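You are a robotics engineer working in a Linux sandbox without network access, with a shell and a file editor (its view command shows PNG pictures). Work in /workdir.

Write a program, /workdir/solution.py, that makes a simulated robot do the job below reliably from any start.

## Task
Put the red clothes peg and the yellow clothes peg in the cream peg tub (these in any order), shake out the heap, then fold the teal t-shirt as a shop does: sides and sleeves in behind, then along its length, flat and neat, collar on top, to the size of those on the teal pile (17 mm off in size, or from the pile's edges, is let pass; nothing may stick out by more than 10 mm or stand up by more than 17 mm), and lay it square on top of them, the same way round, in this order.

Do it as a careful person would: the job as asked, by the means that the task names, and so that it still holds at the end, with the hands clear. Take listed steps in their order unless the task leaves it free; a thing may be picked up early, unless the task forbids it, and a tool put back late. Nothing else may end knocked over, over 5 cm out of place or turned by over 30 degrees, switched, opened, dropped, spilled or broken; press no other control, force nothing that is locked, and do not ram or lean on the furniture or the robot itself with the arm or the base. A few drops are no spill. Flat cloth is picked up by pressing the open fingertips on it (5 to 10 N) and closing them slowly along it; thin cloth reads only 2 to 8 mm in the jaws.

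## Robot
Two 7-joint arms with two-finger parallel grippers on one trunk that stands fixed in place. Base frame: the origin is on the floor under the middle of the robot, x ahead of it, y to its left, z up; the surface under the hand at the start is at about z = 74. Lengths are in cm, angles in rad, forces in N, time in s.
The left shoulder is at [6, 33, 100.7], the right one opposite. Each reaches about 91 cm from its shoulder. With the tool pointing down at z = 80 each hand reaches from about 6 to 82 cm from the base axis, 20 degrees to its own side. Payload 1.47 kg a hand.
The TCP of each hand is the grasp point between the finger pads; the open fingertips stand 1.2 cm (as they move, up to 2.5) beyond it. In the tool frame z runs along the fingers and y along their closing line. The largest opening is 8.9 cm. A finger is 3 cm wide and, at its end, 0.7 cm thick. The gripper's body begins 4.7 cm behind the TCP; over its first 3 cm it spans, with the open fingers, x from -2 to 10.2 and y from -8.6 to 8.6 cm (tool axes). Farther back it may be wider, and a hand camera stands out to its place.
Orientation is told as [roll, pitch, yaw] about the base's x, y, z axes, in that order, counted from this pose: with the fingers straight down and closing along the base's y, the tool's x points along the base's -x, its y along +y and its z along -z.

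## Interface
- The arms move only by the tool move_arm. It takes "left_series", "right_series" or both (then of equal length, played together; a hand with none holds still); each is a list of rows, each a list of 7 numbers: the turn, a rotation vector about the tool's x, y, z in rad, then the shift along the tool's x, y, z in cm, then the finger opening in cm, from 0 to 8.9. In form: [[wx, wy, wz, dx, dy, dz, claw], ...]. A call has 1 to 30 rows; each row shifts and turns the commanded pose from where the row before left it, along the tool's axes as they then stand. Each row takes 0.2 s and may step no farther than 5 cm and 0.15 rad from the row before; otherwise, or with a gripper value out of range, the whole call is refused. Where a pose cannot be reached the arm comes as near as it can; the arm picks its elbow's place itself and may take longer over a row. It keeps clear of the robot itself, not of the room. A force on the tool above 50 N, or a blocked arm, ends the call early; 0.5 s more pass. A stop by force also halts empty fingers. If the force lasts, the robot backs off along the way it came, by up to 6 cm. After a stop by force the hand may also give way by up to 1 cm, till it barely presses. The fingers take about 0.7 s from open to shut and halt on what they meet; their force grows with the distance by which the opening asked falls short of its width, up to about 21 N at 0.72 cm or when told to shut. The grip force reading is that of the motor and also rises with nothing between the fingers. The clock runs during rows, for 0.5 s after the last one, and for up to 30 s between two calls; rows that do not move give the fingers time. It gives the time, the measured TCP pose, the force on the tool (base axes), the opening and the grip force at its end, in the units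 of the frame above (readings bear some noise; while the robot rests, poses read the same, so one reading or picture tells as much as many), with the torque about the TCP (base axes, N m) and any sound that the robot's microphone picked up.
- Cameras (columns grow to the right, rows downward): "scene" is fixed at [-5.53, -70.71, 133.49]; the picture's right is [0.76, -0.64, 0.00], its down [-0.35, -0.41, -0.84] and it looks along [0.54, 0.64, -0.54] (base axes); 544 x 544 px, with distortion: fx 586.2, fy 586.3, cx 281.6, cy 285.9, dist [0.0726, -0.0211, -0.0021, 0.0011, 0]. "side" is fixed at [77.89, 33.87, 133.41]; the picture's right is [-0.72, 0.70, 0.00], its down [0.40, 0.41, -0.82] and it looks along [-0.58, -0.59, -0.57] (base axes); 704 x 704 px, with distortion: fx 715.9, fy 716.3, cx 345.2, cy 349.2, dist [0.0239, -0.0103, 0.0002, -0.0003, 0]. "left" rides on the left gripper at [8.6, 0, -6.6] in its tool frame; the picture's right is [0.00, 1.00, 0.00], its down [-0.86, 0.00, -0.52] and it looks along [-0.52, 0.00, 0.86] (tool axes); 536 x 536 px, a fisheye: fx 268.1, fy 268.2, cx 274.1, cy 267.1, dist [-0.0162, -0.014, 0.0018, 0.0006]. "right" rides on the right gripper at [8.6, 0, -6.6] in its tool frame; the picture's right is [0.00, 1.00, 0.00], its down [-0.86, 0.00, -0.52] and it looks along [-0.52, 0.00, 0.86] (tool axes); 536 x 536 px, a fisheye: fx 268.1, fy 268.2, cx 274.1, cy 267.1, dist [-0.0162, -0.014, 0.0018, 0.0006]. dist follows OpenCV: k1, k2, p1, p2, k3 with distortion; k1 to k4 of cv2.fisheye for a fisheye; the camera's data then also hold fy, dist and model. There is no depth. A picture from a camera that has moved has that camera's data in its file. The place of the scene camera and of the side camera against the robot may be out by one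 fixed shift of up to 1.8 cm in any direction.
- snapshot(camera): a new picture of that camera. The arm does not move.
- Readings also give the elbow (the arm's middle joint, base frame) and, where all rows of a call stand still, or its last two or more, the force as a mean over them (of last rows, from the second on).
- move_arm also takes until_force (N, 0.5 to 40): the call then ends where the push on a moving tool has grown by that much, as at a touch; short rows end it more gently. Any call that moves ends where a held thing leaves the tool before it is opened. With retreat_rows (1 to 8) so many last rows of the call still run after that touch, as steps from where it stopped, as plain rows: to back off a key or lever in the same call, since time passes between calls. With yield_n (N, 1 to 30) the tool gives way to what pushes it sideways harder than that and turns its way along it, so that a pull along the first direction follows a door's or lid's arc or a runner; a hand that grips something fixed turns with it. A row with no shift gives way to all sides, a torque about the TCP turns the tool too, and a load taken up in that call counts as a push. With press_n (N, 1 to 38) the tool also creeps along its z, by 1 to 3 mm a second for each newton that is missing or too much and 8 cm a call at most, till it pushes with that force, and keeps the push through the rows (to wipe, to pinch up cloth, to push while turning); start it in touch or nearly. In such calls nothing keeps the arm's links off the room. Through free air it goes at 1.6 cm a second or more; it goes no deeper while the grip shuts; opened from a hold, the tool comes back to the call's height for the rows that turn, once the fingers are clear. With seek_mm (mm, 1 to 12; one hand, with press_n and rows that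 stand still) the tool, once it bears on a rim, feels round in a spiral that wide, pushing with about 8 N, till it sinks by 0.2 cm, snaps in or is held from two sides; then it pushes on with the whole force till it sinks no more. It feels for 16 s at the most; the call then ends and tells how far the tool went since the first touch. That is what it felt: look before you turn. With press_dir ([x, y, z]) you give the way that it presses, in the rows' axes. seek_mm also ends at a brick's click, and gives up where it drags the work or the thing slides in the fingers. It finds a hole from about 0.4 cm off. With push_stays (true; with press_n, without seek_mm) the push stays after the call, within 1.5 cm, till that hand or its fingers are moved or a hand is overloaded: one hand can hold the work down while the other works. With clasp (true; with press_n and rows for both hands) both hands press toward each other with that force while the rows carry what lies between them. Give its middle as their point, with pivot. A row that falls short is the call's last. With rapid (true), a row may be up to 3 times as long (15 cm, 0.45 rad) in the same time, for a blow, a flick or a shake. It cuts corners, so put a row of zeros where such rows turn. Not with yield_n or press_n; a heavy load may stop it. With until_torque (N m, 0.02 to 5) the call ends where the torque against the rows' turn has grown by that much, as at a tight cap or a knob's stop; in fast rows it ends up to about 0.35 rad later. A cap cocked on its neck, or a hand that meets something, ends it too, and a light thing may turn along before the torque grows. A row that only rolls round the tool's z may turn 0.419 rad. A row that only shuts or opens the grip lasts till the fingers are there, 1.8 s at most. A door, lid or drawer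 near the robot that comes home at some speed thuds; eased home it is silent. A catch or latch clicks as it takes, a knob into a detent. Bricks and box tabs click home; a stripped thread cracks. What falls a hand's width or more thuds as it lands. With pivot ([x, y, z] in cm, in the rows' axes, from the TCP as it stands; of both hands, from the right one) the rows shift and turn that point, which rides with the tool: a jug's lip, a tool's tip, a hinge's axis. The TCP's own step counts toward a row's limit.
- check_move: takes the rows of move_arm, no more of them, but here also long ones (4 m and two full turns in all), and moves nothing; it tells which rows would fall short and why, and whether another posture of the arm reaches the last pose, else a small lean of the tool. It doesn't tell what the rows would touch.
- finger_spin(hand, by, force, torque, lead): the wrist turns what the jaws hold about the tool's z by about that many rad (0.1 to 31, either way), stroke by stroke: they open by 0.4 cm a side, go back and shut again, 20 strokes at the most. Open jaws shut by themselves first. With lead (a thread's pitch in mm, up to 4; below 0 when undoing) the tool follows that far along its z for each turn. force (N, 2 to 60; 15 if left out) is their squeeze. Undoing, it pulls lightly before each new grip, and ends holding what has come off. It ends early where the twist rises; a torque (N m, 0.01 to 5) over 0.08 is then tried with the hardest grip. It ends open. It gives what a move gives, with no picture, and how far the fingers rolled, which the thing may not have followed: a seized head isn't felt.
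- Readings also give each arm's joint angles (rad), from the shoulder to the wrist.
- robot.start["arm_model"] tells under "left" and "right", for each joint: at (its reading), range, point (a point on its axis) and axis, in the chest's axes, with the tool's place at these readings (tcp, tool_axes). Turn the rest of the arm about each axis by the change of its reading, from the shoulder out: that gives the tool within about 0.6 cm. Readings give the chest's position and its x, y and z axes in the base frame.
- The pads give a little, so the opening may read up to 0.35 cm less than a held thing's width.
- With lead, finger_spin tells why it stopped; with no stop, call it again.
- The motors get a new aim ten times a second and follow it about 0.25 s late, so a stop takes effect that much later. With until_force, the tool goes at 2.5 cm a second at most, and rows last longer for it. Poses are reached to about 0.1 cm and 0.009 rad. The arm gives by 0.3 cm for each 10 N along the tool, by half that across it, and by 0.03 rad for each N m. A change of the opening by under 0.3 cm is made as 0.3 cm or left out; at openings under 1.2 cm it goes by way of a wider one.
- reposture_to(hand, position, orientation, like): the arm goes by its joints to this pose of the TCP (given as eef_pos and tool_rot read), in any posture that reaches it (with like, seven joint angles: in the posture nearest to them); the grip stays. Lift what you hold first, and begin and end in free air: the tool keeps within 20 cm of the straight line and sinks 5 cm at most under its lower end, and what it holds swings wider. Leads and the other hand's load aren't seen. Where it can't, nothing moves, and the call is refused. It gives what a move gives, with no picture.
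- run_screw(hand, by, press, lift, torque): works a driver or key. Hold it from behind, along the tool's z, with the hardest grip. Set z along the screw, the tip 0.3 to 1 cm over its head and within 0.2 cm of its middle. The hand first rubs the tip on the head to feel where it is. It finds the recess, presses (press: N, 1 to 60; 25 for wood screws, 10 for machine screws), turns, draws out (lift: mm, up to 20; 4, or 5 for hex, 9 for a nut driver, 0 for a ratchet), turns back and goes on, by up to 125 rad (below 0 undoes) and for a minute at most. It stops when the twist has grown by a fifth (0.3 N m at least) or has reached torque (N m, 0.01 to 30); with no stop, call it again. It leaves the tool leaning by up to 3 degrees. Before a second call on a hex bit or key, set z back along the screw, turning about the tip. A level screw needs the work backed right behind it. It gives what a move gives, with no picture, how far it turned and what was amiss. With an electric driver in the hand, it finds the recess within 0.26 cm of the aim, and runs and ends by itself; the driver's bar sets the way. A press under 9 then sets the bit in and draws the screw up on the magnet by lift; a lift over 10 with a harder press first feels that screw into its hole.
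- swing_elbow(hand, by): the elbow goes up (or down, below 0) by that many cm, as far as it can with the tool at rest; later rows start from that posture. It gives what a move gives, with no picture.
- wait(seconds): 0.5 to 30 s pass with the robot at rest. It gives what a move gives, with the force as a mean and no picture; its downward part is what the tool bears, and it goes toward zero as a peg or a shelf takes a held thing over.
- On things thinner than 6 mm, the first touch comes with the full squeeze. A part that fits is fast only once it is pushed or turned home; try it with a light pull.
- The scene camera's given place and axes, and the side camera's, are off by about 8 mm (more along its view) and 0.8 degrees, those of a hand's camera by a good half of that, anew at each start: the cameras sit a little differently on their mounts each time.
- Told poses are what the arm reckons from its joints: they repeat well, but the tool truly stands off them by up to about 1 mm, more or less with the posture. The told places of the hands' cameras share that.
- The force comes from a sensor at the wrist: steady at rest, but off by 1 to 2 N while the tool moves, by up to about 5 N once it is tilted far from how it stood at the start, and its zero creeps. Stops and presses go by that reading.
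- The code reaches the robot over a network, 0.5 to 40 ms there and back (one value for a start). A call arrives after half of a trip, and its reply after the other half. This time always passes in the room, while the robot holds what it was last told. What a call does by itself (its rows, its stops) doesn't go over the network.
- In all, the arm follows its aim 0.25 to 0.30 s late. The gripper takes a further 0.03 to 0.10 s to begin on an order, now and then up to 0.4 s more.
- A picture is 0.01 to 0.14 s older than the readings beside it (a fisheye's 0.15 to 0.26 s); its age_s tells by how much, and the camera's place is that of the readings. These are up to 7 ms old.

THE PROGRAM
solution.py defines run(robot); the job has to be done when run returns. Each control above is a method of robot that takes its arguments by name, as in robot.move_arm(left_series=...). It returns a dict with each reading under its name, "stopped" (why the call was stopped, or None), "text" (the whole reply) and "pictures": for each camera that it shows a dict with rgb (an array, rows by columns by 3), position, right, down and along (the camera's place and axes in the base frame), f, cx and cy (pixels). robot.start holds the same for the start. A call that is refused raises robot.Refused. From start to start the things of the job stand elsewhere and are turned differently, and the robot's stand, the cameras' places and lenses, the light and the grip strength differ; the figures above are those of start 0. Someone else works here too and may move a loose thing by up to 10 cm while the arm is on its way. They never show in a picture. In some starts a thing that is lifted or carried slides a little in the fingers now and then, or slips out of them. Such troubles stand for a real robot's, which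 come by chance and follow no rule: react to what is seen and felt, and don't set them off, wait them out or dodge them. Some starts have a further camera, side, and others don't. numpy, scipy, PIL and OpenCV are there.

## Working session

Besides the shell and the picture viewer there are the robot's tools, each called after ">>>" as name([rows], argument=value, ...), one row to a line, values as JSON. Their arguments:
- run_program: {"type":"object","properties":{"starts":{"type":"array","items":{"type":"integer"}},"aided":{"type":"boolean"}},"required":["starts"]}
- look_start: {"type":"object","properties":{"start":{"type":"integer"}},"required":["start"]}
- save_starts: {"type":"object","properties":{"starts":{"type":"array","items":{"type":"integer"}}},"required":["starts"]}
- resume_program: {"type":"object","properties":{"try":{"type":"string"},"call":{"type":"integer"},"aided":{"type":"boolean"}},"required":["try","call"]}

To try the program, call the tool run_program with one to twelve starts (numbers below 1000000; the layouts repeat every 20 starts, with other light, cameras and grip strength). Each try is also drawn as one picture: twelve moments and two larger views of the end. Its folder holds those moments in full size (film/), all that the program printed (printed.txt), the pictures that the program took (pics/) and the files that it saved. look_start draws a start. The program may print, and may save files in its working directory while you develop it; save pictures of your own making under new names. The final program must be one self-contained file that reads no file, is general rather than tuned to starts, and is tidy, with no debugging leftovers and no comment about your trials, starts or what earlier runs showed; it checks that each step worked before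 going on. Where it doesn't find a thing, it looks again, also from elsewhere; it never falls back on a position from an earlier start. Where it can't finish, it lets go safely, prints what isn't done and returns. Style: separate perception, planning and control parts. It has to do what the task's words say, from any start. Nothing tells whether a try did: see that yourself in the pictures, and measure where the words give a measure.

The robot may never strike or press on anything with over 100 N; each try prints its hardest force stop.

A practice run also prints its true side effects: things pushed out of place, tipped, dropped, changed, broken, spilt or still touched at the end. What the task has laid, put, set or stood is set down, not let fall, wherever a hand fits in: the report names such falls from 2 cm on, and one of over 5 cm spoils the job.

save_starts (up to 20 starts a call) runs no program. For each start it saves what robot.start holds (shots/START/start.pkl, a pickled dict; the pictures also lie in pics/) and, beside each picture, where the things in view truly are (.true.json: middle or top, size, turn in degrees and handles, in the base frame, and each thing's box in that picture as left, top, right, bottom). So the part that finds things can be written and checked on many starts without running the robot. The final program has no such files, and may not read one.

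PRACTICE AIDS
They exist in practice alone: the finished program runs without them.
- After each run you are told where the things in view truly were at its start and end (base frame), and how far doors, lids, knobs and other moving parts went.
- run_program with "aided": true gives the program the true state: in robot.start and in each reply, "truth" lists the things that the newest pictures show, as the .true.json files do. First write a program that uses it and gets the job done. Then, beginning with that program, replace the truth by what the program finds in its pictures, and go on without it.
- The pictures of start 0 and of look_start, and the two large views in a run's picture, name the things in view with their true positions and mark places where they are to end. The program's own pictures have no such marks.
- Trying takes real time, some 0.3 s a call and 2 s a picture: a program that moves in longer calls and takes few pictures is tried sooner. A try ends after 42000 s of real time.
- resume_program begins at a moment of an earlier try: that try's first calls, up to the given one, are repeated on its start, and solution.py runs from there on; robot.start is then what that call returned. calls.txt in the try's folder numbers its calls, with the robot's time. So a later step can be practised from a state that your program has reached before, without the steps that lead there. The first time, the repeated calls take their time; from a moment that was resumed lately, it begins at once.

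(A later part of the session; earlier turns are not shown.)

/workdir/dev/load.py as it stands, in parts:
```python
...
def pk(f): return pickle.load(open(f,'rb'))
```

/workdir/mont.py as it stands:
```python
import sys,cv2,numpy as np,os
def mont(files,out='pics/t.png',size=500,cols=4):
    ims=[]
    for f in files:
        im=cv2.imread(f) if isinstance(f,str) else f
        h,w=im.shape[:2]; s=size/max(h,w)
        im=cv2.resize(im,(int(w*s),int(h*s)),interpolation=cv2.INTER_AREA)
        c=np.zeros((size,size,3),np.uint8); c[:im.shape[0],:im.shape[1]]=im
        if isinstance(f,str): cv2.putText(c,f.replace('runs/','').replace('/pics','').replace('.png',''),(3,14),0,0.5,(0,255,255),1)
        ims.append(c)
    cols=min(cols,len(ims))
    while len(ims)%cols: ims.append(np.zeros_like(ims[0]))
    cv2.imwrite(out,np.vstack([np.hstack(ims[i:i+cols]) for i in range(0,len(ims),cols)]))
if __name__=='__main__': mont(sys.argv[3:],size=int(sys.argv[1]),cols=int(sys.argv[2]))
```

```bash
cd /workdir && cat src/p7_job.py; cat mk.sh; cat dev/wrap.py; cat dev/dry.py
```

```text
# ---------------------------------------------------------------------------
# The job
# ---------------------------------------------------------------------------

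PEG_SLOTS = {"red": 1.6, "yellow": -1.6}
PEG_TRIES, SPREAD_TRIES, FOLD_TRIES = 5, 14, 4
SURVEY_MIDDLE = {LEFT: np.array([45.0, 0.0, 0.0]), RIGHT: np.array([44.0, -48.0, 0.0])}
SURVEY_VIEWS = (((0, -5, 108), 0.5 * PI, 0), ((8, 0, 116), PI, 0), ((2, 5, 108), PI, 0.5), ((0, 7, 111), 1.45 * PI, 0))
CREASE = 9.8


class Job:
    """The steps of the job. Each looks at its result, and raises Mishap or Unfinished if that is not right."""

    def __init__(self, robot):
        self.arms = Arms(robot)
        self.cameras = Cameras(robot, self.arms)
        self.board = self.board_home = self.workspace = None

    # Looking

    def survey(self, first_shots):
        """Calibrates both hand cameras from several sides and finds the board."""
        shots = {hand: [first_shots[hand]] for hand in HANDS}
        for offset, yaw, lean in SURVEY_VIEWS:
            self.arms.glide({hand: Pose.of_camera(SURVEY_MIDDLE[hand] + offset, yaw, lean * AHEAD) for hand in HANDS})
            for hand in HANDS:
                shots[hand].append(self.cameras.picture(hand).data)
        for hand in HANDS:
            self.cameras.calibrate(hand, shots[hand])
        self.look_at_board()
        self.board_home = self.board

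    def rise_to(self, goals):
        self.arms.glide({hand: [self.arms.aim[hand].but(z=max(self.arms.aim[hand].z, 88)), goal] for hand, goal in goals.items()})

    def views_of_board(self):
        """Pictures of the board and what is on it: from above, then from other places."""
        middle = np.array([*(self.board.origin if self.board else SURVEY_MIDDLE[RIGHT][:2]), 0])
        for offset, yaw in (((6, 0, 112), PI), ((8, 10, 120), PI), ((0, -6, 114), 0.6 * PI)):
            self.rise_to({LEFT: Pose.of((42, 18), 109.5, PI, opening=WIDE), RIGHT: Pose.of_camera(middle + offset, yaw)})
            yield self.cameras.picture(RIGHT)

    def search(self, name, find):
        for picture in self.views_of_board():
            found = find(picture)
            if found is not None:
                return found, picture
        raise Unfinished(f"the {name} was not found")

    def look_at_board(self):
        self.board, picture = self.search("board", find_board)
        return picture

    def look_at_pile(self):
        return find_pile(self.look_at_board(), self.board) or self.search("pile", lambda picture: find_pile(picture, self.board))[0]

    def look_at_shirt(self):
        lane = self.workspace.lane if self.workspace else 0.0
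        for x, z in ((45, 109.5), (40, 120)):
            self.rise_to({hand: Pose.of((x, lane + SIDE[hand] * 13), z, PI, opening=WIDE) for hand in HANDS})
            pictures = [self.cameras.picture(hand) for hand in HANDS]
            self.workspace = Workspace(self.board, find_basin(pictures[0]))
            with suppress(Mishap):
                return Silhouette(pictures, self.board)
        raise Unfinished("the shirt was not found")

    # The pegs

    def put_peg_away(self, colour):
        for tries_left in range(PEG_TRIES, -1, -1):
            tub, picture = self.search("peg tub", find_tub)
            if peg_in_tub(picture, tub, colour):
                return
            if not tries_left:
                raise Unfinished(f"the {colour} peg is not in the tub")
            peg = find_peg(picture, colour) or self.search(f"{colour} peg", lambda picture: find_peg(picture, colour))[0]
            try:
                self.pick_peg(peg, colour)
                self.set_peg_down(PEG_SLOTS[colour])
            except Mishap:
                self.drop_nothing()

    def pick_peg(self, peg, colour):
        def over(place):
            return Pose.of(place.origin, 85.5, PI + wrapped(place.angle, PI), opening=3.6)

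        floor = BOARD_TOP if (np.abs(self.board.local(peg.origin)) < BOARD_HALF).all() else TABLE
        self.arms.reach({RIGHT: over(peg)})
        close_up = find_peg(self.cameras.picture(RIGHT), colour, floor)
        if close_up is None or distance(close_up.origin, peg.origin) > 3:
            raise Mishap("the peg has been moved")
        self.arms.reach({RIGHT: [over(close_up).but(z=82), over(close_up).but(z=floor + 2.6)]}, STEADY)
        self.arms.lower_to_touch(RIGHT, floor + 0.23, 6)
        self.arms.set_opening([RIGHT], 0)
        self.arms.carry({RIGHT: self.arms.aim[RIGHT].but(z=82.5)})

    def set_peg_down(self, slot):
        tub = find_tub(self.cameras.picture(RIGHT))
        for place in ((-6, 0), (-10, -5)):
            if tub is None:
                self.arms.carry({RIGHT: Pose.of(self.board.world((0, 10)) + place, 88, PI)})
                tub = find_tub(self.cameras.picture(RIGHT))
        if tub is None:
            raise Mishap("the peg tub is not in view")
        tub = Place(tub.origin, wrapped(tub.angle, PI / 2))
        above = Pose.of(tub.world([0, slot]), BOARD_TOP + TUB_HEIGHT + 1.6, PI + tub.angle)
        self.arms.carry({RIGHT: above})
        self.arms.carry({RIGHT: above.but(z=BOARD_TOP + 2.2)}, GENTLE)
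        self.arms.lower_to_touch(RIGHT, BOARD_TOP + 0.2, 3)
        self.arms.set_opening([RIGHT], 2.4)
        self.arms.glide({RIGHT: self.arms.aim[RIGHT].but(z=86)}, STEADY)

    def drop_nothing(self):
        """After a mishap with a peg: sets it down if it is still held, and lets go."""
        if self.arms.holding():
            self.arms.lower_to_touch(RIGHT, TABLE + 0.2, 3)
            self.arms.let_go([RIGHT])

    # Spreading the shirt out

    def spread_out(self):
        """Takes the shirt up and lays it out until it lies flat on its face, hem far; gives its outline and frame."""
        edge, shakes = None, 0
        for _ in range(SPREAD_TRIES):
            seen = self.look_at_shirt()
            lying = seen.lying()
            if edge == "shoulders" and ready_to_fold(lying, self.workspace):
                return seen, lying.place
            try:
                edge, pinches = plan_edge_hold(seen, lying, self.workspace) if lying else (None, None)
                if edge is None:
                    depth = box_around(seen.outline)[2]
                    self.shake_out(end_pinches(seen, self.workspace, shakes % 3 == 2 or (shakes % 3 == 1 and depth > 21)))
                    shakes += 1
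                else:
                    shakes = 0
                    {"shoulders": self.lay_by_shoulders, "hem": self.lay_by_hem, "turn": self.turn_round}[edge](pinches)
            except Mishap:
                edge, shakes = None, 0
                self.put_down()
        raise Unfinished("the shirt would not lie flat")

    def take_up(self, pinches, point, turn=0.0, widest=np.inf):
        starts, hold = self.workspace.plan_hold(pinches, turn)
        self.arms.pinch(starts, pinches)
        hold = hold._replace(span=min(hold.span, widest))
        self.arms.carry(hold.lift_route({hand: self.arms.aim[hand] for hand in HANDS}, point, turn))
        return hold

    def shake_out(self, pinches):
        """Shakes the shirt while it hangs slack, draws it taut, and lays it down toward the robot."""
        lane = self.workspace.lane
        hold = self.take_up(pinches, (42, lane, 113), widest=30)
        hold = hold._replace(span=max(hold.span, 26))
        jerks = hold.route([(45, lane, 124)] * 2 + [(41, lane, 113)] * 2)
        self.arms.check_grip(HANDS, self.arms.play({hand: jerks[hand] * 3 for hand in HANDS}, rapid=True))
        taut = hold._replace(span=46).poses(41, lane, 113)
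        rows = int((46 - hold.span) / 0.7) + 1
        self.arms.play({hand: straight(self.arms.aim[hand], taut[hand], rows) for hand in HANDS}, until_force=3)
        self.arms.check_grip(HANDS)
        hold = hold._replace(span=distance(self.arms.aim[LEFT].at, self.arms.aim[RIGHT].at) - 1.0)
        self.arms.carry(hold.route([(43, lane, 113), (60, lane, 113), (62, lane, 107), (45, lane, 87.5), (28, lane, 75.6)]), 21)
        self.arms.let_go()

    def lay_by_hem(self, pinches):
        lane = self.workspace.lane
        hold = self.take_up(pinches, (16, lane, 118.6))
        self.arms.carry(hold.route([(18, lane, 115.6), (30, lane, 108.6), (63, lane, 76.6), (66.5, lane, 74.9)]))
        self.arms.stroke(AHEAD, dict.fromkeys(HANDS, 0.8), 3)

    def lay_by_shoulders(self, pinches):
        lane = self.workspace.lane
        hold = self.take_up(pinches, (73.5, lane, 116))
        self.arms.carry(hold.route([(72, lane, 113), (61, lane, 105), (32.3, lane, 76.6), (28.8, lane, 74.9)]))
        self.arms.stroke(-AHEAD, dict.fromkeys(HANDS, 0.8), 3)

    def turn_round(self, pinches):
        """For a shirt on its back: puts the hem down turned by a right angle, and lays it out with the hands changed over."""
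        hold = self.take_up(pinches, (47, -14, 114), PI / 2)
        self.arms.carry(hold.route([(47, -19, 110), (47, -17, 95), (47, -2, 76.6), (47, 1, 74.9)], PI / 2))
        self.arms.stroke(LEFTWARD, dict.fromkeys(HANDS, 0.8), 3)
        seen = self.look_at_shirt()
        shirt = seen.fit(HEM, 0.6, Place(np.array([47.0, 3.2]), -PI / 2))
        if shirt is None:
            raise Mishap("the hem did not come down flat")
        self.lay_by_hem(for_face_down(edge_pinches(seen, shirt, True), True))

    def put_down(self):
        """After a mishap: lays what the hands still hold on the table and lets go."""
        holding = self.arms.holding()
        lifted = [hand for hand in holding if self.arms.aim[hand].z > 95]
        lane = self.workspace.lane
        if len(lifted) == 1:
            hand, = lifted
            other, = set(HANDS) - {hand}
            self.rise_to({other: Pose.of((35, SIDE[other] * 42), 112, PI, opening=WIDE)})
            self.arms.glide({hand: Pose.of((62, lane - SIDE[hand] * 4), 120, PI)}, STEADY)
            self.arms.glide({hand: Pose.of((28, lane + SIDE[hand] * 10), 76, PI)}, STEADY)
        elif lifted:
            hold = Hold(min(distance(self.arms.aim[LEFT].at, self.arms.aim[RIGHT].at), 30), {hand: self.arms.aim[hand].yaw for hand in HANDS})
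            self.arms.glide(hold.route([(55, lane, 105), (30, lane, 77)]), STEADY)
        self.arms.let_go()

    # Folding and stacking

    def fold_over(self, folds, rows):
        pinches = {hand: fold.pinch for hand, fold in folds.items()}
        self.arms.pinch({hand: self.workspace.pinch_pose(hand, pinch) for hand, pinch in pinches.items()}, pinches)
        paths = {hand: [within_reach(hand, pose) for pose in fold_path(self.arms.aim[hand], *fold[1:], rows)]
                 for hand, fold in folds.items()}
        self.arms.check_grip(folds, self.arms.play(paths, rapid=True))
        self.arms.stroke(pinches[LEFT].sweep, {hand: fold.height for hand, fold in folds.items()}, 4)
        return self.look_at_shirt()

    def fold(self, seen, shirt):
        for second, side in enumerate((-1, 1)):
            seen = self.fold_over(side_fold(seen, shirt, side, CREASE, second), 10)
            for band in ((4, 16), (24, 36)):
                if abs(side * seen.extent(shirt, 1, *band)[second] - 9.3) > 2.0:
                    raise Mishap("a side did not fold in straight")
        seen = self.fold_over(length_fold(seen, shirt), 14)
        if np.ptp(seen.extent(shirt, 0, -6, 6)) > 25:
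            raise Mishap("the shirt did not fold in half")

    def stack(self, shirt):
        self.push_board(board_shift(self.board, self.look_at_pile().place))
        pile = self.look_at_pile()
        packet = packet_frame(self.look_at_shirt(), shirt)
        pinches = packet_pinches(packet)
        starts, hold = self.workspace.plan_hold(pinches, pile.place.angle)
        self.arms.pinch(starts, pinches)
        self.arms.carry({hand: [self.arms.aim[hand].moved(packet.along * along, up) for along, up in ((3, 8), (10, 22), (10, 28))]
                         for hand in HANDS})
        route = stacking_route(hold, pile.place)
        self.arms.carry({hand: route[hand][0] for hand in HANDS}, 13)
        self.arms.carry({hand: route[hand][1:] for hand in HANDS}, GENTLE)
        self.arms.play(leaving_path(hold, pile.place))
        self.look_at_pile()

    def push_board(self, shift):
        if abs(shift @ self.board.across) > 1.0:
            down, along, up = push_route(self.board, shift)
            self.arms.glide({RIGHT: down})
            self.arms.glide({RIGHT: along}, 7)
            self.arms.glide({RIGHT: up})

    def put_board_back(self):
        for _ in range(3):
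            if distance(self.board.origin, self.board_home.origin) < 2.0:
                return
            self.push_board(self.board_home.origin - self.board.origin)
            self.look_at_board()
        raise Unfinished("the board is not back in its place")

    def fold_and_stack(self):
        for _ in range(FOLD_TRIES):
            try:
                seen, shirt = self.spread_out()
                self.fold(seen, shirt)
                self.stack(shirt)
                return
            except Mishap:
                self.put_down()
            finally:
                self.put_board_back()
        raise Unfinished("the shirt is not folded and on the pile")


def run(robot):
    job = Job(robot)
    try:
        job.survey(robot.start["pictures"])
        for colour in PEG_SLOTS:
            job.put_peg_away(colour)
        job.fold_and_stack()
    except (Unfinished, robot.Refused) as trouble:
        job.arms.let_go()
        print("Not done:", trouble)
#!/bin/bash
# ./mk.sh            -> clean program;  ./mk.sh dev/x.py -> with dev wrapper and extras
if [ $# -eq 0 ]; then cat src/p*.py > solution.py; else cat src/p*.py dev/wrap.py "$@" > solution.py; fi
python -c "import ast;ast.parse(open('solution.py').read())"; wc -l solution.py


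# ======================= development wrapper =======================
import os, sys, time, pickle, traceback
_LOG = open('log.txt', 'w'); _T0 = time.time()
np.set_printoptions(precision=2, suppress=True, linewidth=250)
def log(*a): print(*a, file=_LOG, flush=True)
def start_no(): return int(os.getcwd().split('start')[-1].split('_')[0])
def where():
    names = []; f = sys._getframe(1)
    while f:
        if type(f.f_locals.get('self')).__name__ == 'Job' and not f.f_code.co_name.startswith('<'): names.append(f.f_code.co_name)
        f = f.f_back
    return [n for n in names[::-1] if n not in ('fold_and_stack', 'rise_to', 'views_of_board', 'search')] or ['-']
class Timeout(BaseException): pass
BUDGET = 9000
class Proxy:
    def __init__(s, r): s.r = r; s.start = r.start; s.Refused = r.Refused; s.n = 0; s.job = None; s.cam = 'side' if 'side' in r.start['pictures'] else 'scene'; s.truth = None
    def move_arm(s, **k):
        if time.time() - _T0 > BUDGET: raise Timeout()
        t0 = time.time(); r = s.r.move_arm(**k); s.n += 1; w = where()
        hs = [h for h in HANDS if h + '_series' in k]
        extra = ' | '.join(l for l in r['text'].split('\n') if not l.startswith(('time', 'left_', 'right_', 'chest')) and 'joints allow' not in l and not l.startswith('stopped'))
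        log(f"#{s.n} t={r['time']} rt={time.time()-t0:.0f} n={len(k[hs[0]+'_series'])} {'/'.join(w[-2:])}", *[f"{h[0].upper()}{np.round(r[h+'_eef_pos'],1).tolist()} F{r[h+'_ft_force']} g{r[h+'_finger_gap']}" for h in hs],
            *[f'{a}={b}' for a, b in k.items() if 'series' not in a and a != 'rapid'], (r['stopped'] or '')[:90], extra[:250])
        if s.job and s.job.arms.holding() and any(r[h + '_finger_gap'] > .08 for h in hs) and 'peg' not in ''.join(w) and 'press_n' not in k: s.outside(w[-1])
        return r
    def outside(s, tag):
        r = s.r.snapshot(camera=s.cam); s.n += 1
        cv2.imwrite(f'o{s.n:03d}_{tag}.jpg', r['pictures'][s.cam]['rgb'][..., ::-1])
    def snapshot(s, camera):
        r = s.r.snapshot(camera=camera); s.n += 1; w = where(); s.truth = r.get('truth')
        pickle.dump(dict(r['pictures'][camera], truth=r.get('truth'), mount=s.job.cameras.mounts[camera], gap=s.job.arms.gap(camera), board=s.job.board and tuple(s.job.board), where=w), open(f'v{s.n:03d}_{camera}.pkl', 'wb'))
        t = [t for t in r.get('truth') or [] if t['name'] == 'teal t-shirt']
        log(f'#{s.n} snap {camera}', '/'.join(w[-2:]), {k: t[0][k] for k in ('own_corners', 'neck', 'lies_open', 'top_z') if k in t[0]} if t and camera == RIGHT and 'peg' not in ''.join(w) and 'survey' not in w else '')
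        if camera == RIGHT and ('look_at_shirt' in w or 'stack' in w): s.outside('look')
        return r
def _spy(owner, name, show):
    f = getattr(owner, name) if isinstance(owner, type) else owner[name]
    def g(*a, **k):
        r = f(*a, **k); log('   >', name, show(r, *a)); return r
    if isinstance(owner, type): setattr(owner, name, g)
    else: owner[name] = g
_spy(Silhouette, 'lying', lambda r, s: r and (r.place.origin, round(wrapped(r.place.angle - PI), 3), r[1:]))
_spy(Silhouette, 'fit', lambda r, s, e, *a: ('HEM' if e is HEM else 'TOP', r and round(e.match(s.view, s.field, r), 2)))
_spy(globals(), 'plan_edge_hold', lambda r, *a: (r[0], 'lane', round(a[2].lane, 1), r[1] and [p.at for p in r[1].values()]))
_spy(globals(), 'end_pinches', lambda r, *a: (a[2], [p.at for p in r.values()]))
_spy(globals(), 'find_pile', lambda r, *a: r)
_spy(globals(), 'find_board', lambda r, *a: r)
_spy(globals(), 'packet_frame', lambda r, s, sh: (r, 'len', s.extent(r, 0, 4.5, 6), s.extent(r, 0, -6, -4.5), 'w', s.extent(r, 1, 2, 6), s.extent(r, 1, 12, 16)))
_mi = Mishap.__init__
def _mishap(s, *a): log('   !! Mishap', a, where()); _mi(s, *a)
Mishap.__init__ = _mishap
_ji = Job.__init__
def _job(s, robot): _ji(s, robot); robot.job = s
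Job.__init__ = _job
_run = run
def variant(n): pass
def main(p): _run(p)
def run(robot):
    variant(start_no())
    try: main(Proxy(robot))
    except Timeout: log('TIMEOUT'); print('dev timeout')
    except Exception: log(traceback.format_exc()); print('CRASH')
    log('END', round(time.time() - _T0))

def fake(job, kind, place, printed=False):
    half = [(0, 15.9), (26.5, 16), (25.5, 18.5), (32, 22.5), (40.3, 12.5), (43.5, 5.3), (42.3, 2.7)]
    poly = np.array(half + [(42, 0)] + [(v, -u) for v, u in half[::-1]], np.float32)
    s = Silhouette.__new__(Silhouette); v = TopView.__new__(TopView); v.cell = .15; v.corner = np.array([12., -42.])
    x, y = np.meshgrid(np.arange(12, 84, .15), np.arange(-42, 42, .15), indexing='ij'); v.points = np.stack([x, y], -1)
    m = np.zeros(x.shape, np.uint8); cv2.fillPoly(m, [np.round(v.cells(place.world(poly))[:, ::-1]).astype(np.int32)], 1); m = m > 0
    a, c = np.moveaxis(place.local(v.points), -1, 0)
    m &= {'flat': a > -9, 'flap': a < 31, 'short': a < 22, 'f1': c > -9.3, 'f2': abs(c) < 9.3, 'packet': (abs(c) < 9.3) & (a > 21.8), 'rope': abs(c) < 4}[kind]
    s.view = v; s.outline = v.outline(m); s.points = v.points[m]; s.field = np.clip(v.depth(m) / OUTLINE_PLAY, -1, 1)
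    s.printed = v.points[m & (abs(a - 27) < 3) & (abs(c) < 5) & printed]
    return s
_look = Job.look_at_shirt
SCRIPT = []
def _fake_look(self):
    _look(self); kind, x, dy, a, pr = SCRIPT.pop(0)
    return fake(self, kind, Place(np.array([x, self.workspace.lane + dy]), a), pr)
Job.look_at_shirt = _fake_look
Arms.holding = lambda s: [h for h in HANDS if s.aim[h].opening == 0]
Proxy.outside = lambda s, t: None
_pp = packet_pinches
packet_pinches = lambda p: {h: q._replace(floor=83) for h, q in _pp(p).items()}
_play = Arms.play
def _dry_play(s, paths, **o):
    if 'press_n' in o and s.aim[LEFT].z > 80: o.pop('press_n')
    return _play(s, paths, **o)
Arms.play = _dry_play
def script(k):
    A = [('flap', 62, 0, PI, False)]; B = [('flap', 62, 0, PI, True), ('short', 47, 5, -PI / 2, True)]
    T = [('flat', 68.7, 0, PI, False), ('flat', 67.6, 0, PI, False), ('f1', 67.6, 0, PI, False), ('f2', 67.6, 0, PI, False), ('packet', 67.6, 0, PI, False), ('packet', 67.6, 0, PI, False)]
    return [A + T, B + T, [('rope', 69, 0, PI + .1, False)] + A + T[:2], [('rope', 32, 25, -PI / 2, False), ('flap', 50, 12, -2., False)] + T[:2]][k % 4]
def main(p):
    job = Job(p); job.survey(p.start['pictures']); k = ORDER.index(start_no())
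    for c in PEG_SLOTS: job.put_peg_away(c) if k < 6 else None
    SCRIPT[:] = script(k)
    seen, shirt = job.spread_out()
    if SCRIPT:
        job.fold(seen, shirt)
        try: job.stack(shirt)
        finally: job.put_board_back()
    else:
        h = HANDS[k % 2]; job.take_up(for_face_down(edge_pinches(seen, shirt, True), False), (30, 0, 118))
        job.arms.set_opening([h], 3); job.put_down(); _look(job)
ORDER = [18, 13, 8, 10, 15, 1]
BUDGET = 1500
```

```bash
cd /workdir && ls runs | tail -12; cut -c1-330 runs/013_start15/log.txt | tail -42
```

```text
012_start16
012_start18
012_start2
012_start3
012_start8
012_start9
013_start1
013_start10
013_start13
013_start15
013_start18
013_start8
#62 t=85.6 rt=6 n=8 spread_out/lay_by_shoulders L[23.6, 9.5, 85.4] F[0.0, -0.1, -0.5] g2.48 R[23.6, -13.4, 85.2] F[0.0, -0.2, -0.1] g2.48  
#63 t=87.9 rt=6 n=9 _fake_look/look_at_shirt L[44.9, 11.0, 112.1] F[0.0, -0.2, -0.6] g8.75 R[45.1, -15.2, 111.9] F[-0.1, -0.6, 0.2] g8.71  
#64 snap left _fake_look/look_at_shirt 
#65 snap right _fake_look/look_at_shirt 
   > fit ('HEM', 0.95)
   > fit ('TOP', 0.95)
   > lying (array([67.65, -1.95]), 0.001, (True, True, np.False_))
#66 t=90.5 rt=7 n=8 fold/fold_over L[66.0, 13.8, 77.0] F[0.3, -0.2, -0.5] g2.99 R[35.4, 20.0, 77.1] F[0.4, -0.3, -0.1] g2.99  
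#67 t=92.5 rt=7 n=7 fold/fold_over L[66.1, 12.7, 76.4] F[-1.1, 3.5, 6.2] g0.0 R[35.5, 18.9, 76.4] F[0.2, 1.7, 3.9] g0.0 press_n=6  
#68 t=95.5 rt=32 n=11 fold/fold_over L[66.0, 3.4, 77.4] F[0.4, -0.2, -0.4] g0.0 R[35.6, -2.2, 77.6] F[0.3, 0.0, 0.3] g0.0  
#69 t=97.8 rt=44 n=8 fold/fold_over L[65.9, -2.9, 85.6] F[-0.1, -0.2, -0.1] g2.52 R[35.6, -8.5, 85.7] F[-0.2, 0.0, 0.3] g2.48  
#70 t=99.7 rt=5 n=6 _fake_look/look_at_shirt L[44.8, 10.9, 111.9] F[0.3, -0.2, -0.4] g8.89 R[45.0, -15.1, 111.9] F[0.2, -0.2, -0.1] g8.89  
#71 snap left _fake_look/look_at_shirt 
#72 snap right _fake_look/look_at_shirt 
#73 t=102.2 rt=6 n=8 fold/fold_over L[35.5, -23.7, 76.8] F[0.7, -0.2, -0.3] g3.02 R[65.9, -17.5, 77.0] F[0.1, -0.2, 0.0] g2.95  
#74 t=104.2 rt=6 n=7 fold/fold_over L[35.6, -22.7, 76.4] F[1.2, -2.0, 3.4] g0.0 R[65.9, -16.2, 76.4] F[0.6, -2.2, 5.4] g0.0 press_n=6  
#75 t=107.0 rt=18 n=11 fold/fold_over L[35.5, -0.5, 77.7] F[0.3, -0.2, 0.0] g0.0 R[66.0, -6.5, 77.4] F[0.3, -0.4, 0.0] g0.0  
#76 t=109.2 rt=48 n=8 fold/fold_over L[35.6, 4.2, 86.2] F[0.3, -0.9, -0.2] g2.52 R[65.9, -1.1, 85.5] F[0.5, -0.1, -0.5] g2.52  
#77 t=111.7 rt=60 n=6 _fake_look/look_at_shirt L[44.8, 10.8, 112.0] F[0.3, 0.1, -0.3] g8.89 R[45.1, -15.1, 111.9] F[0.1, 0.0, 0.0] g8.89  
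#78 snap left _fake_look/look_at_shirt 
#79 snap right _fake_look/look_at_shirt 
#80 t=115.0 rt=16 n=9 fold/fold_over L[67.4, 4.7, 77.1] F[0.3, 0.1, -0.3] g3.17 R[67.3, -8.5, 77.0] F[0.2, -0.2, 0.2] g3.24  
#81 t=117.0 rt=12 n=7 fold/fold_over L[66.3, 4.6, 76.4] F[3.3, -0.1, 4.5] g0.0 R[66.0, -8.5, 76.4] F[0.2, -0.7, 3.5] g0.0 press_n=6  
#82 t=120.3 rt=22 n=15 fold/fold_over L[25.2, 4.5, 81.8] F[0.7, -0.3, -0.2] g0.0 R[26.3, -8.5, 84.7] F[-0.3, -0.4, 0.5] g0.0  right hand out of reach, approached as far as the arm can: row 13 (row 13: the arm would meet the robot's body; short by 2.7 cm and 0.035 rad)
   !! Mishap ('the grip was lost or the way was blocked',) ['fold', 'fold_over']
Traceback (most recent call last):
  File "solution.py", line 1284, in run
    try: main(Proxy(robot))
         ~~~~^^^^^^^^^^^^^^
  File "solution.py", line 1325, in main
    job.fold(seen, shirt)
    ~~~~~~~~^^^^^^^^^^^^^
  File "solution.py", line 1165, in fold
    seen = self.fold_over(length_fold(seen, shirt), 14)
  File "solution.py", line 1155, in fold_over
    self.arms.check_grip(folds, self.arms.play(paths, rapid=True))
    ~~~~~~~~~~~~~~~~~~~~^^^^^^^^^^^^^^^^^^^^^^^^^^^^^^^^^^^^^^^^^^
  File "solution.py", line 903, in check_grip
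    raise Mishap("the grip was lost or the way was blocked")
<run_path>.Mishap: the grip was lost or the way was blocked

END 552
```

```bash
cd /workdir && cat dev/e9.py | head -120; cat dev/mock.py; cat dev/load.py
```

```text
def things(b): return {t['name']+('T' if 'fold' in t['name'] and t['centre'][2]>77.3 else ''):t for t in b.r.get('truth',[])}
def tw(a): return np.array([np.cos(a),np.sin(a)])
def run(robot):
    b=Body(robot); sg={L:1,R_:-1}
    b.snap(L); P=b.shirt() or [t for t in robot.snapshot(camera=L)['truth'] if t['name']=='teal t-shirt'][0]
    C=np.array(P['corners'])[:,:2]; far=C[np.argsort(-C[:,0])[:2]]; far=far[np.argsort(-far[:,1])]
    e=far.mean(0); u0=unit(far[0]-far[1]); v=np.array([-u0[1],u0[0]]); log('edge',far,v)
    c=np.array([43.6,-45.9]); a=0.; d=tw(a); u=tw(a+PI/2); zp=74+0.25+ext(8.9); shift=13.
    b.fast({L:b.pose(L,at=[42,15,105],yaw=1.5*PI),R_:b.pose(R_,at=[*(c-u*20.5),100],yaw=.5*PI)})
    ease(b,{R_:b.pose(R_,z=zp)},6)
    ease(b,{R_:b.pose(R_,at=[*(c+u*(shift-18.4))])},10)
    ease(b,{R_:[b.pose(R_,by=[*(-u*1),0]),b.pose(R_,by=[*(-u*2),18])]},6)
    ease(b,{R_:b.pose(R_,at=[43,-36,108])},6)
    r=robot.snapshot(camera=R_); T=[t for t in r['truth'] if 'folded' in t['name'] and t['centre'][2]>77.3][0]; log(T)
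    c=np.array(T['centre'][:2]); a=np.radians(T['yaw'])+PI/2; d=tw(a); u=tw(a+PI/2); half=6.6
    b.fast({R_:b.pose(R_,at=[45,-12,95]),L:b.pose(L,at=[45,8,95])})
    edge_pinch(b,{h:(e+u0*sg[h]*half+v*2.8,v,sg[h]*u0) for h in HANDS},w=5.,floor=74.4,tag='tp')
    ease(b,{h:[b.pose(h,by=[*(v*3),8]),b.pose(h,by=[*(v*10),22]),b.pose(h,by=[*(v*10),28])] for h in HANDS},9)
    b.snap('side','t1')
    def at(h,s_,z,tl,sd,claw=0.,side=None):
        p=b.pose(h,yaw=(1.5 if h==L else 0.5)*PI+a); keep=b.aim[h]; b.aim[h]=p
        q=tip_pose(b,h,[*(c+d*s_+u*sg[h]*half),z],lean(d,tl)+lean(-u*sg[h],sd if h==L else 0.1),claw,side); b.aim[h]=keep; return q
    ease(b,{h:at(h,13,103,0.5,0.55) for h in HANDS},13)
    b.snap('side','t2');b.snap('scene','t2')
    ease(b,{h:[at(h,13,99.3,0.55,0.55),at(h,3,93,.55,.45),at(h,-6.5,83,.5,.25),at(h,-9.5,80.4,.5,.15)] for h in HANDS},15)
    b.snap('side','t3');b.snap('scene','t3');b.snap(R_,'t3')
    b.play({h:np.array([at(h,-9.5,80.5,.5,.15,2.5,d),at(h,-9.5,80.7,.5,.15,5,d),at(h,-9.5,80.8,.5,.15,5,d),at(h,-9.5,83,.45,.15,5,d),at(h,-9,87,.35,.15,5,d),at(h,-8,91,.25,.15,5,d)]) for h in HANDS})
    b.fast({L:b.pose(L,at=[42,5,105],tilt=[0,0],claw=8.9),R_:b.pose(R_,at=[45,-42,108],tilt=[0,0],claw=8.9)})
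    b.snap('side','t4');b.snap('scene','t4');b.snap(R_,'t4')
    log([t for t in robot.snapshot(camera=R_)['truth'] if 'shirt' in t['name']])
import os,sys,pickle,numpy as np
from scipy.spatial.transform import Rotation as R
src=open('/workdir/solution.py').read()
class Refused(Exception): pass
class Mock:
    Refused=Refused
    def __init__(s):
        s.start=pickle.load(open('/workdir/shots/0/start.pkl','rb')); s.r={k:v for k,v in s.start.items() if k!='pictures'}; s.r['stopped']=None; s.r['text']=''
        s.pic={h:pickle.load(open(f'/workdir/runs/011_start0/v_t4_right.pkl' if h=='right' else '/workdir/runs/007_start0/v_flat_left.pkl','rb')) for h in ('left','right')}
        s.pic['right']=pickle.load(open('/workdir/runs/008_start1/v_b0_right.pkl','rb'))
    def move_arm(s,**k):
        D=np.diag([-1.,1,-1]); s.r=dict(s.r)
        for h in ('left','right'):
            rows=k.get(h+'_series')
            if rows is None: continue
            assert 1<=len(rows)<=30
            A=R.from_euler('xyz',s.r[h+'_tool_rot']).as_matrix()@D; p=np.array(s.r[h+'_eef_pos'])
            m=3 if k.get('rapid') else 1
            for r in rows:
                if np.linalg.norm(r[:3])>.15*m or np.linalg.norm(r[3:6])>5*m or not 0<=r[6]<=8.9: raise Refused(str(np.round(r,2)))
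                p=p+A@r[3:6]; A=A@R.from_rotvec(r[:3]).as_matrix()
            s.r[h+'_eef_pos']=p.tolist(); s.r[h+'_tool_rot']=R.from_matrix(A@D).as_euler('xyz').tolist(); s.r[h+'_finger_gap']=round(max(r[6],.3),2)
        s.r['time']=round(s.r['time']+.2*len(rows or k['left_series'])+.5,1)
        return s.r
    def snapshot(s,camera): return dict(pictures={camera:s.pic[camera]})
for n in sys.argv[1:]:
    os.makedirs(f'/tmp/mock_start{n}',exist_ok=True); os.chdir(f'/tmp/mock_start{n}')
    g={}; exec(compile(src,'solution.py','exec'),g); g['calibrate_mount']=lambda s:np.zeros(6)
    g['run'](Mock())
import pickle,glob,sys,time,os
sys.path.insert(0,'/workdir')
exec(compile(''.join(open(f).read() for f in sorted(glob.glob('/workdir/src/p*.py'))),'src','exec'))
np.set_printoptions(precision=2,suppress=True,linewidth=200)
from mont import mont
def pk(f): return pickle.load(open(f,'rb'))
```

```bash
cd /workdir && cat > /tmp/lay.py <<'E'
import json,glob,numpy as np
for n in range(20):
    T={}
    for f in glob.glob(f'shots/{n}/pics/*.true.json'):
        j=json.load(open(f)); j=j if isinstance(j,list) else j.get('things',j)
        for t in j: T.setdefault(t['name'],t)
    if n==0: 
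        for k,v in T.items(): print(k,{a:b for a,b in v.items() if a not in('box','name')})
    b=[v for k,v in T.items() if 'board' in k]; p=[v for k,v in T.items() if 'pink' in k or 'wash' in k]
    f=lambda v:(np.round(v['centre'][:2],1).tolist(),v.get('size'),v.get('yaw'))
    print(n,[f(v) for v in b],[f(v) for v in p], np.round(T['teal t-shirt']['centre'],1) if 'teal t-shirt' in T else None)
E
python /tmp/lay.py 2>&1 | cut -c1-420
```

```text
red clothes peg {'centre': [39.1, -31.4, 75.6], 'size': [1.7, 7.2, 1.6], 'yaw': -86.0, 'tilt': 0, 'foot_top_z': [74.8, 76.4]}
peg tub {'top': [50.6, -34.5, 75.2], 'size': [8.9, 8.9], 'yaw': -90.0}
yellow clothes peg {'centre': [39.1, -36.9, 75.6], 'size': [1.7, 7.2, 1.6], 'yaw': -86.0, 'tilt': 0, 'foot_top_z': [74.8, 76.4]}
teal t-shirt {'centre': [44.9, 0.3, 77.0], 'corners': [[34.1, 0.4, 75.1], [48.9, -11.1, 74.8], [54.5, -4.1, 74.2], [43.5, 9.1, 74.9]], 'top_z': 83.8, 'own_corners': [[37.8, -0.5, 74.2], [43.3, 0.1, 74.1], [48.5, -9.9, 74.1], [38.9, 7.8, 74.1]], 'lies_open': 0.2, 'neck': [53.5, -2.4, 74.4]}
folded teal t-shirt {'centre': [43.1, -52.6, 77.9], 'size': [18.9, 22.9, 2.1], 'yaw': -89.0, 'tilt': 0, 'foot_top_z': [76.9, 79.0]}
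plywood shirt board {'centre': [43.6, -45.9, 74.4], 'size': [34.0, 26.0, 0.8], 'yaw': -90.0, 'tilt': 0, 'foot_top_z': [74.0, 74.8]}
cream peg tub {'centre': [50.6, -34.5, 76.8], 'size': [9.5, 9.5, 4.0], 'yaw': -90.0, 'tilt': 0, 'foot_top_z': [74.8, 78.8]}
0 [([43.6, -45.9], [34.0, 26.0, 0.8], -90.0)] [] [44.9  0.3 77. ]
1 [([40.6, -48.5], [34.0, 26.0, 0.8], -99.0)] [] [44.9  0.3 77. ]
2 [([40.6, -50.1], [34.0, 26.0, 0.8], -89.0)] [] [44.9 -4.7 77. ]
3 [([48.3, -54.6], [34.0, 26.0, 0.8], -91.0)] [] [48.1 -7.3 77. ]
4 [([42.1, -48.3], [34.0, 26.0, 0.8], -92.0)] [] [44.9  0.3 77. ]
5 [([41.3, -47.8], [34.0, 26.0, 0.8], -84.0)] [] [44.9  0.3 77. ]
6 [([43.3, -46.8], [34.0, 26.0, 0.8], -95.0)] [] [49.9  0.3 77. ]
7 [([42.6, -48.0], [34.0, 26.0, 0.8], -87.0)] [] [44.9  0.3 77. ]
8 [([42.1, -46.4], [34.0, 26.0, 0.8], -88.0)] [] [43.1 -2.2 77. ]
9 [([41.7, -45.2], [34.0, 26.0, 0.8], -89.0)] [] [43.1 -2.3 77. ]
10 [([41.9, -46.3], [34.0, 26.0, 0.8], -89.0)] [] [43.1 -2.3 77. ]
11 [([40.4, -52.5], [34.0, 26.0, 0.8], -89.0)] [] [43.1 -7.3 77. ]
12 [([46.7, -52.0], [34.0, 26.0, 0.8], -90.0)] [] [48.1 -7.2 77. ]
13 [([40.1, -53.0], [34.0, 26.0, 0.8], -96.0)] [([63.4, 26.5], [29.5, 22.2, 7.0], -8.0)] [43.1 -7.2 77. ]
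14 [([40.4, -47.3], [34.0, 26.0, 0.8], -96.0)] [] [43.1 -2.2 77. ]
15 [([41.6, -49.0], [34.0, 26.0, 0.8], -80.0)] [] [44.9  0.3 77. ]
16 [([42.2, -46.5], [34.0, 26.0, 0.8], -89.0)] [] [43.1 -2.3 77. ]
17 [([40.0, -53.7], [34.0, 26.0, 0.8], -86.0)] [([59.0, 32.3], [29.5, 22.2, 7.0], -3.0)] [44.9 -4.7 77. ]
18 [([46.2, -57.6], [34.0, 26.0, 0.8], -87.0)] [] [ 48.1 -12.3  77. ]
19 [([41.8, -48.4], [34.0, 26.0, 0.8], -87.0)] [] [44.9  0.3 77. ]
```

```bash
cd /workdir && cat tv.py; ls runs/013_start18 | head -50; ls runs | sed 's/_start.*//' | uniq -c; cut -c1-300 runs/013_start18/log.txt | sed -n '30,100p'
```

```text
import sys; sys.path.insert(0,'dev')
from base import *
from mont import mont
import glob
def tv(f,res=0.16,box=(10,80,-40,35),z=74.3,truth=True):
    p=pickle.load(open(f,'rb'))
    x0,x1,y0,y1=box
    im=topview(p,z,x0,x1,y0,y1,res)[...,::-1].copy()
    for t in (p.get('truth') or []) if truth else []:
        if t['name']=='teal t-shirt' and 'own_corners' in t:
            for q,c in zip(t['own_corners']+[t['neck']],[(0,0,255),(0,0,255),(255,0,255),(255,0,255),(255,255,255)]):
                cv2.circle(im,(int((y1-q[1])/res),int((x1-q[0])/res)),3,c,1)
    cv2.putText(im,f.replace('runs/','').replace('.pkl',''),(3,14),0,0.5,(0,255,255),1)
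    return im
if __name__=='__main__':
    mont([tv(f) for f in sys.argv[3:]],size=int(sys.argv[1]),cols=int(sys.argv[2]))
calls.txt
film
film.png
log.txt
pics
printed.txt
solution.py
v002_left.pkl
v003_right.pkl
v005_left.pkl
v006_right.pkl
v008_left.pkl
v009_right.pkl
v011_left.pkl
v012_right.pkl
v014_right.pkl
v016_right.pkl
v018_right.pkl
v023_right.pkl
v030_right.pkl
v032_right.pkl
v034_right.pkl
v039_right.pkl
v046_right.pkl
v048_left.pkl
v049_right.pkl
v056_left.pkl
v057_right.pkl
v064_left.pkl
v065_right.pkl
v071_left.pkl
v072_right.pkl
v078_left.pkl
v079_right.pkl
      1 002
      2 003
     12 004
     12 005
      1 006
      1 007
     10 008
      9 009
      4 010
      1 011
     12 012
      6 013
#29 t=32.7 rt=3 n=4 put_peg_away L[42.0, 18.0, 111.9] F[0.2, 0.0, 0.3] g8.87 R[43.8, -57.5, 105.3] F[0.1, 0.5, -0.2] g8.87  
#30 snap right put_peg_away 
#31 t=34.8 rt=4 n=3 put_peg_away L[42.0, 18.0, 111.9] F[0.0, 0.1, 0.3] g8.87 R[43.8, -57.5, 105.3] F[-0.1, 0.0, 0.1] g8.87  
#32 snap right put_peg_away 
#33 t=37.1 rt=4 n=3 put_peg_away/pick_peg R[41.4, -48.6, 88.0] F[0.0, -0.3, 0.2] g3.65  
#34 snap right put_peg_away/pick_peg 
#35 t=38.4 rt=3 n=3 put_peg_away/pick_peg R[41.3, -48.5, 79.9] F[-0.4, 0.0, 0.2] g3.65  
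#36 t=40.3 rt=4 n=7 put_peg_away/pick_peg R[41.3, -48.6, 77.5] F[0.2, -0.2, 0.0] g3.65 until_force=6  
#37 t=41.5 rt=4 n=1 put_peg_away/pick_peg R[41.3, -48.6, 77.5] F[0.1, 0.1, 0.2] g1.48  
#38 t=42.6 rt=3 n=3 put_peg_away/pick_peg R[41.3, -48.6, 85.0] F[-0.3, -0.2, 0.0] g1.48  
#39 snap right put_peg_away/set_peg_down 
#40 t=45.7 rt=8 n=4 put_peg_away/set_peg_down R[52.7, -47.2, 82.9] F[0.0, 0.1, 0.1] g1.48  
#41 t=46.8 rt=4 n=3 put_peg_away/set_peg_down R[52.8, -47.2, 79.4] F[-0.2, -0.1, 0.1] g1.48  
#42 t=48.7 rt=6 n=6 put_peg_away/set_peg_down R[52.9, -47.1, 77.9] F[-0.1, 0.1, 0.1] g1.48 until_force=3 stopped in row 6 (right hand): the force on the tool changed by as much as was asked; the  
#43 t=50.4 rt=4 n=1 put_peg_away/set_peg_down R[52.9, -47.1, 77.9] F[0.1, -0.1, 0.0] g2.35  
#44 t=51.5 rt=2 n=3 put_peg_away/set_peg_down R[52.8, -47.1, 88.4] F[0.3, -0.2, -0.1] g2.35  
#45 t=53.6 rt=4 n=4 put_peg_away L[41.9, 18.0, 112.0] F[0.0, 0.2, 0.2] g8.87 R[43.9, -57.6, 105.4] F[-0.1, 0.1, -0.3] g8.87  
#46 snap right put_peg_away 
#47 t=57.4 rt=7 n=7 _fake_look/look_at_shirt L[45.0, 13.0, 112.0] F[0.0, 0.3, 0.1] g8.87 R[44.9, -13.1, 112.0] F[-0.2, 0.0, -0.4] g8.87  
#48 snap left _fake_look/look_at_shirt 
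#49 snap right _fake_look/look_at_shirt 
   > fit ('HEM', 0.95)
   > fit ('TOP', 0.82)
   > lying (array([61.96, -8.25]), np.float64(0.0), (True, False, np.False_))
   > plan_edge_hold ('hem', 'lane', -8.2, [array([ 59.75, -22.45]), array([59.75,  5.95])])
#50 t=60.1 rt=7 n=9 lay_by_hem/take_up L[61.5, 6.0, 77.0] F[-0.1, 0.1, 0.3] g3.39 R[61.4, -22.4, 77.0] F[-0.2, -0.1, 0.6] g3.45  
#51 t=62.0 rt=4 n=7 lay_by_hem/take_up L[60.0, 6.0, 76.4] F[-0.5, 1.2, 3.6] g0.0 R[60.0, -22.4, 76.4] F[0.8, -0.7, 3.1] g0.0 press_n=6  
#52 t=65.9 rt=10 n=17 lay_by_hem/take_up L[15.9, 5.9, 121.1] F[0.1, 0.6, 0.1] g0.0 R[16.0, -22.6, 121.0] F[0.2, 0.1, -0.2] g0.0  
#53 t=70.9 rt=14 n=18 spread_out/lay_by_hem L[66.6, 6.0, 77.4] F[0.1, 0.2, 0.1] g0.0 R[66.6, -22.2, 77.4] F[0.1, 0.1, 0.1] g0.0  
#54 t=73.2 rt=7 n=8 spread_out/lay_by_hem L[71.8, 6.0, 85.3] F[0.1, 0.1, 0.1] g2.49 R[71.8, -22.1, 85.3] F[0.0, 0.0, 0.4] g2.49  
#55 t=75.5 rt=6 n=9 _fake_look/look_at_shirt L[44.9, 4.8, 111.8] F[0.0, 0.2, -0.5] g8.73 R[44.9, -21.2, 112.0] F[-0.2, -0.2, 0.0] g8.73  
#56 snap left _fake_look/look_at_shirt 
#57 snap right _fake_look/look_at_shirt 
   > fit ('HEM', 0.95)
   > fit ('TOP', 0.95)
   > lying (array([68.7 , -8.85]), -0.001, (True, True, np.False_))
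   > plan_edge_hold ('shoulders', 'lane', -8.8, [array([ 29.8 , -20.31]), array([29.65,  2.69])])
#58 t=78.5 rt=8 n=9 lay_by_shoulders/take_up L[28.0, 2.6, 77.1] F[0.2, 0.2, 0.1] g3.36 R[28.2, -20.4, 77.0] F[0.0, 0.0, 0.1] g3.36  
#59 t=80.5 rt=5 n=7 lay_by_shoulders/take_up L[29.5, 2.5, 76.5] F[0.2, 0.2, 0.0] g0.0 R[29.6, -20.2, 76.4] F[-0.6, 0.1, 0.9] g0.0 press_n=6  
#60 t=84.4 rt=12 n=17 lay_by_shoulders/take_up L[72.3, 3.2, 118.5] F[0.1, 0.2, 0.2] g0.0 R[72.5, -20.4, 118.5] F[-0.1, 0.2, 0.3] g0.0  
#61 t=88.3 rt=13 n=17 spread_out/lay_by_shoulders L[28.8, 2.6, 77.2] F[0.2, 0.4, 0.0] g0.0 R[28.9, -20.4, 77.3] F[-0.2, 0.0, 0.2] g0.0  
#62 t=91.1 rt=8 n=8 spread_out/lay_by_shoulders L[23.6, 2.6, 85.3] F[-0.1, 0.2, 0.2] g2.49 R[23.6, -20.4, 85.3] F[-0.2, -0.1, -0.2] g2.49  
#63 t=93.6 rt=8 n=9 _fake_look/look_at_shirt L[45.0, 4.3, 112.0] F[0.1, 0.1, 0.1] g8.76 R[45.0, -21.8, 112.0] F[-0.3, 0.1, 0.0] g8.73  
#64 snap left _fake_look/look_at_shirt 
#65 snap right _fake_look/look_at_shirt 
   > fit ('HEM', 0.95)
   > fit ('TOP', 0.95)
   > lying (array([67.71, -8.85]), -0.001, (True, True, np.False_))
#66 t=96.2 rt=8 n=8 fold/fold_over L[66.2, 6.7, 77.6] F[-0.7, -1.1, 7.8] g2.99 R[35.4, 12.9, 77.1] F[0.1, -0.2, 0.3] g2.96  
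#67 t=98.1 rt=8 n=7 fold/fold_over L[65.9, 5.5, 77.0] F[0.0, 0.4, 0.1] g0.0 R[35.5, 11.8, 76.5] F[0.5, 1.8, 3.5] g0.0 press_n=6  
#68 t=100.9 rt=10 n=11 fold/fold_over L[65.8, -3.4, 77.8] F[0.1, 0.1, 0.1] g0.0 R[35.6, -9.0, 77.7] F[-0.4, -0.2, -0.3] g0.0  
#69 t=102.6 rt=25 n=8 fold/fold_over L[65.7, -8.1, 77.6] F[-0.2, 0.6, -0.1] g2.49 R[35.7, -14.2, 77.6] F[0.2, -0.2, 0.1] g2.49  left hand out of reach, approached as far as the arm can: row 6 (row 6: the arm is stretched; short by 0.5 cm and 0.0 rad)
#70 t=104.5 rt=7 n=7 _fake_look/look_at_shirt L[45.1, 4.4, 112.0] F[0.0, 0.0, 0.3] g8.87 R[44.9, -21.6, 112.0] F[0.1, 0.0, 0.0] g8.84  
#71 snap left _fake_look/look_at_shirt 
#72 snap right _fake_look/look_at_shirt 
#73 t=106.8 rt=6 n=8 fold/fold_over L[35.4, -30.6, 77.2] F[0.1, 0.0, 0.3] g2.96 R[65.9, -24.6, 77.0] F[0.0, 0.0, 0.0] g2.96  
#74 t=108.8 rt=5 n=7 fold/fold_over L[35.4, -29.5, 76.4] F[0.5, -1.6, 3.8] g0.0 R[66.0, -23.4, 76.5] F[-1.1, -1.0, 5.5] g0.0 press_n=6  
#75 t=111.6 rt=9 n=11 fold/fold_over L[35.7, -7.3, 77.6] F[0.3, 0.0, 0.3] g0.0 R[66.0, -13.4, 77.3] F[-0.2, 0.3, -0.5] g0.0  
#76 t=114.5 rt=7 n=8 fold/fold_over L[35.7, -2.4, 86.1] F[0.0, 0.0, 0.1] g2.49 R[66.0, -7.9, 85.5] F[0.1, -0.3, -0.1] g2.49  
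#77 t=117.0 rt=6 n=6 _fake_look/look_at_shirt L[45.2, 4.4, 111.9] F[-0.1, 0.0, 0.0] g8.87 R[45.1, -21.6, 111.9] F[0.0, -0.1, 0.1] g8.87  
#78 snap left _fake_look/look_at_shirt 
#79 snap right _fake_look/look_at_shirt 
#80 t=119.5 rt=7 n=9 fold/fold_over L[67.9, -0.9, 76.9] F[21.7, 8.1, -3.5] g3.25 R[66.7, -15.4, 76.6] F[-21.7, -7.9, 3.9] g3.16  
   !! Mishap ('a hand did not get to its place',) ['fold', 'fold_over']
Traceback (most recent call last):
  File "solution.py", line 1284, in run
    try: main(Proxy(robot))
         ~~~~^^^^^^^^^^^^^^
  File "solution.py", line 1325, in main
    job.fold(seen, shirt)
    ~~~~~~~~^^^^^^^^^^^^^
```

```bash
cd /workdir && cat > /tmp/b.py <<'E'
exec(open('/workdir/dev/load.py').read())
seen=set()
for d in sorted(glob.glob('runs/0[01]*_start*'),reverse=True):
    n=int(d.split('start')[-1])%20
    if n in seen: continue
    fs=sorted(glob.glob(d+'/v*left*.pkl'))
    best=None
    for f in fs:
        p=pk(f)
        for t in p.get('truth') or []:
            if 'pink' in t['name'] or 'wash' in t['name'] or 'basin' in t['name']: best=t
    if best: seen.add(n); print(n,best['name'],best['centre'],best['size'],best['yaw'])
E
python /tmp/b.py | sort -n; python tv.py 520 3 runs/013_start18/v048_left.pkl runs/013_start13/v048_left.pkl runs/013_start15/v048_left.pkl 2>&1 | tail -2
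```

```text
0 pink washing tub [70.4, 34.8, 77.5] [29.5, 22.2, 7.0] 13.0
1 pink washing tub [60.5, 33.7, 77.5] [29.5, 22.2, 7.0] 17.0
3 pink washing tub [59.5, 29.5, 77.5] [29.5, 22.2, 7.0] 14.0
4 pink washing tub [70.1, 32.4, 77.5] [29.5, 22.2, 7.0] -6.0
5 pink washing tub [68.0, 32.1, 77.5] [29.5, 22.2, 7.0] -6.0
7 pink washing tub [62.8, 34.2, 77.5] [29.5, 22.2, 7.0] 9.0
8 pink washing tub [66.3, 31.3, 77.5] [29.5, 22.2, 7.0] -11.0
9 pink washing tub [67.4, 32.6, 77.5] [29.5, 22.2, 7.0] 2.0
10 pink washing tub [55.5, 33.7, 77.5] [29.5, 22.2, 7.0] 19.0
13 pink washing tub [63.4, 26.5, 77.5] [29.5, 22.2, 7.0] -8.0
14 pink washing tub [61.6, 36.8, 77.5] [29.5, 22.2, 7.0] -2.0
16 pink washing tub [66.6, 35.0, 77.5] [29.5, 22.2, 7.0] 11.0
17 pink washing tub [59.0, 32.3, 77.5] [29.5, 22.2, 7.0] -3.0
18 pink washing tub [68.0, 22.6, 77.5] [29.5, 22.2, 7.0] -2.0
```

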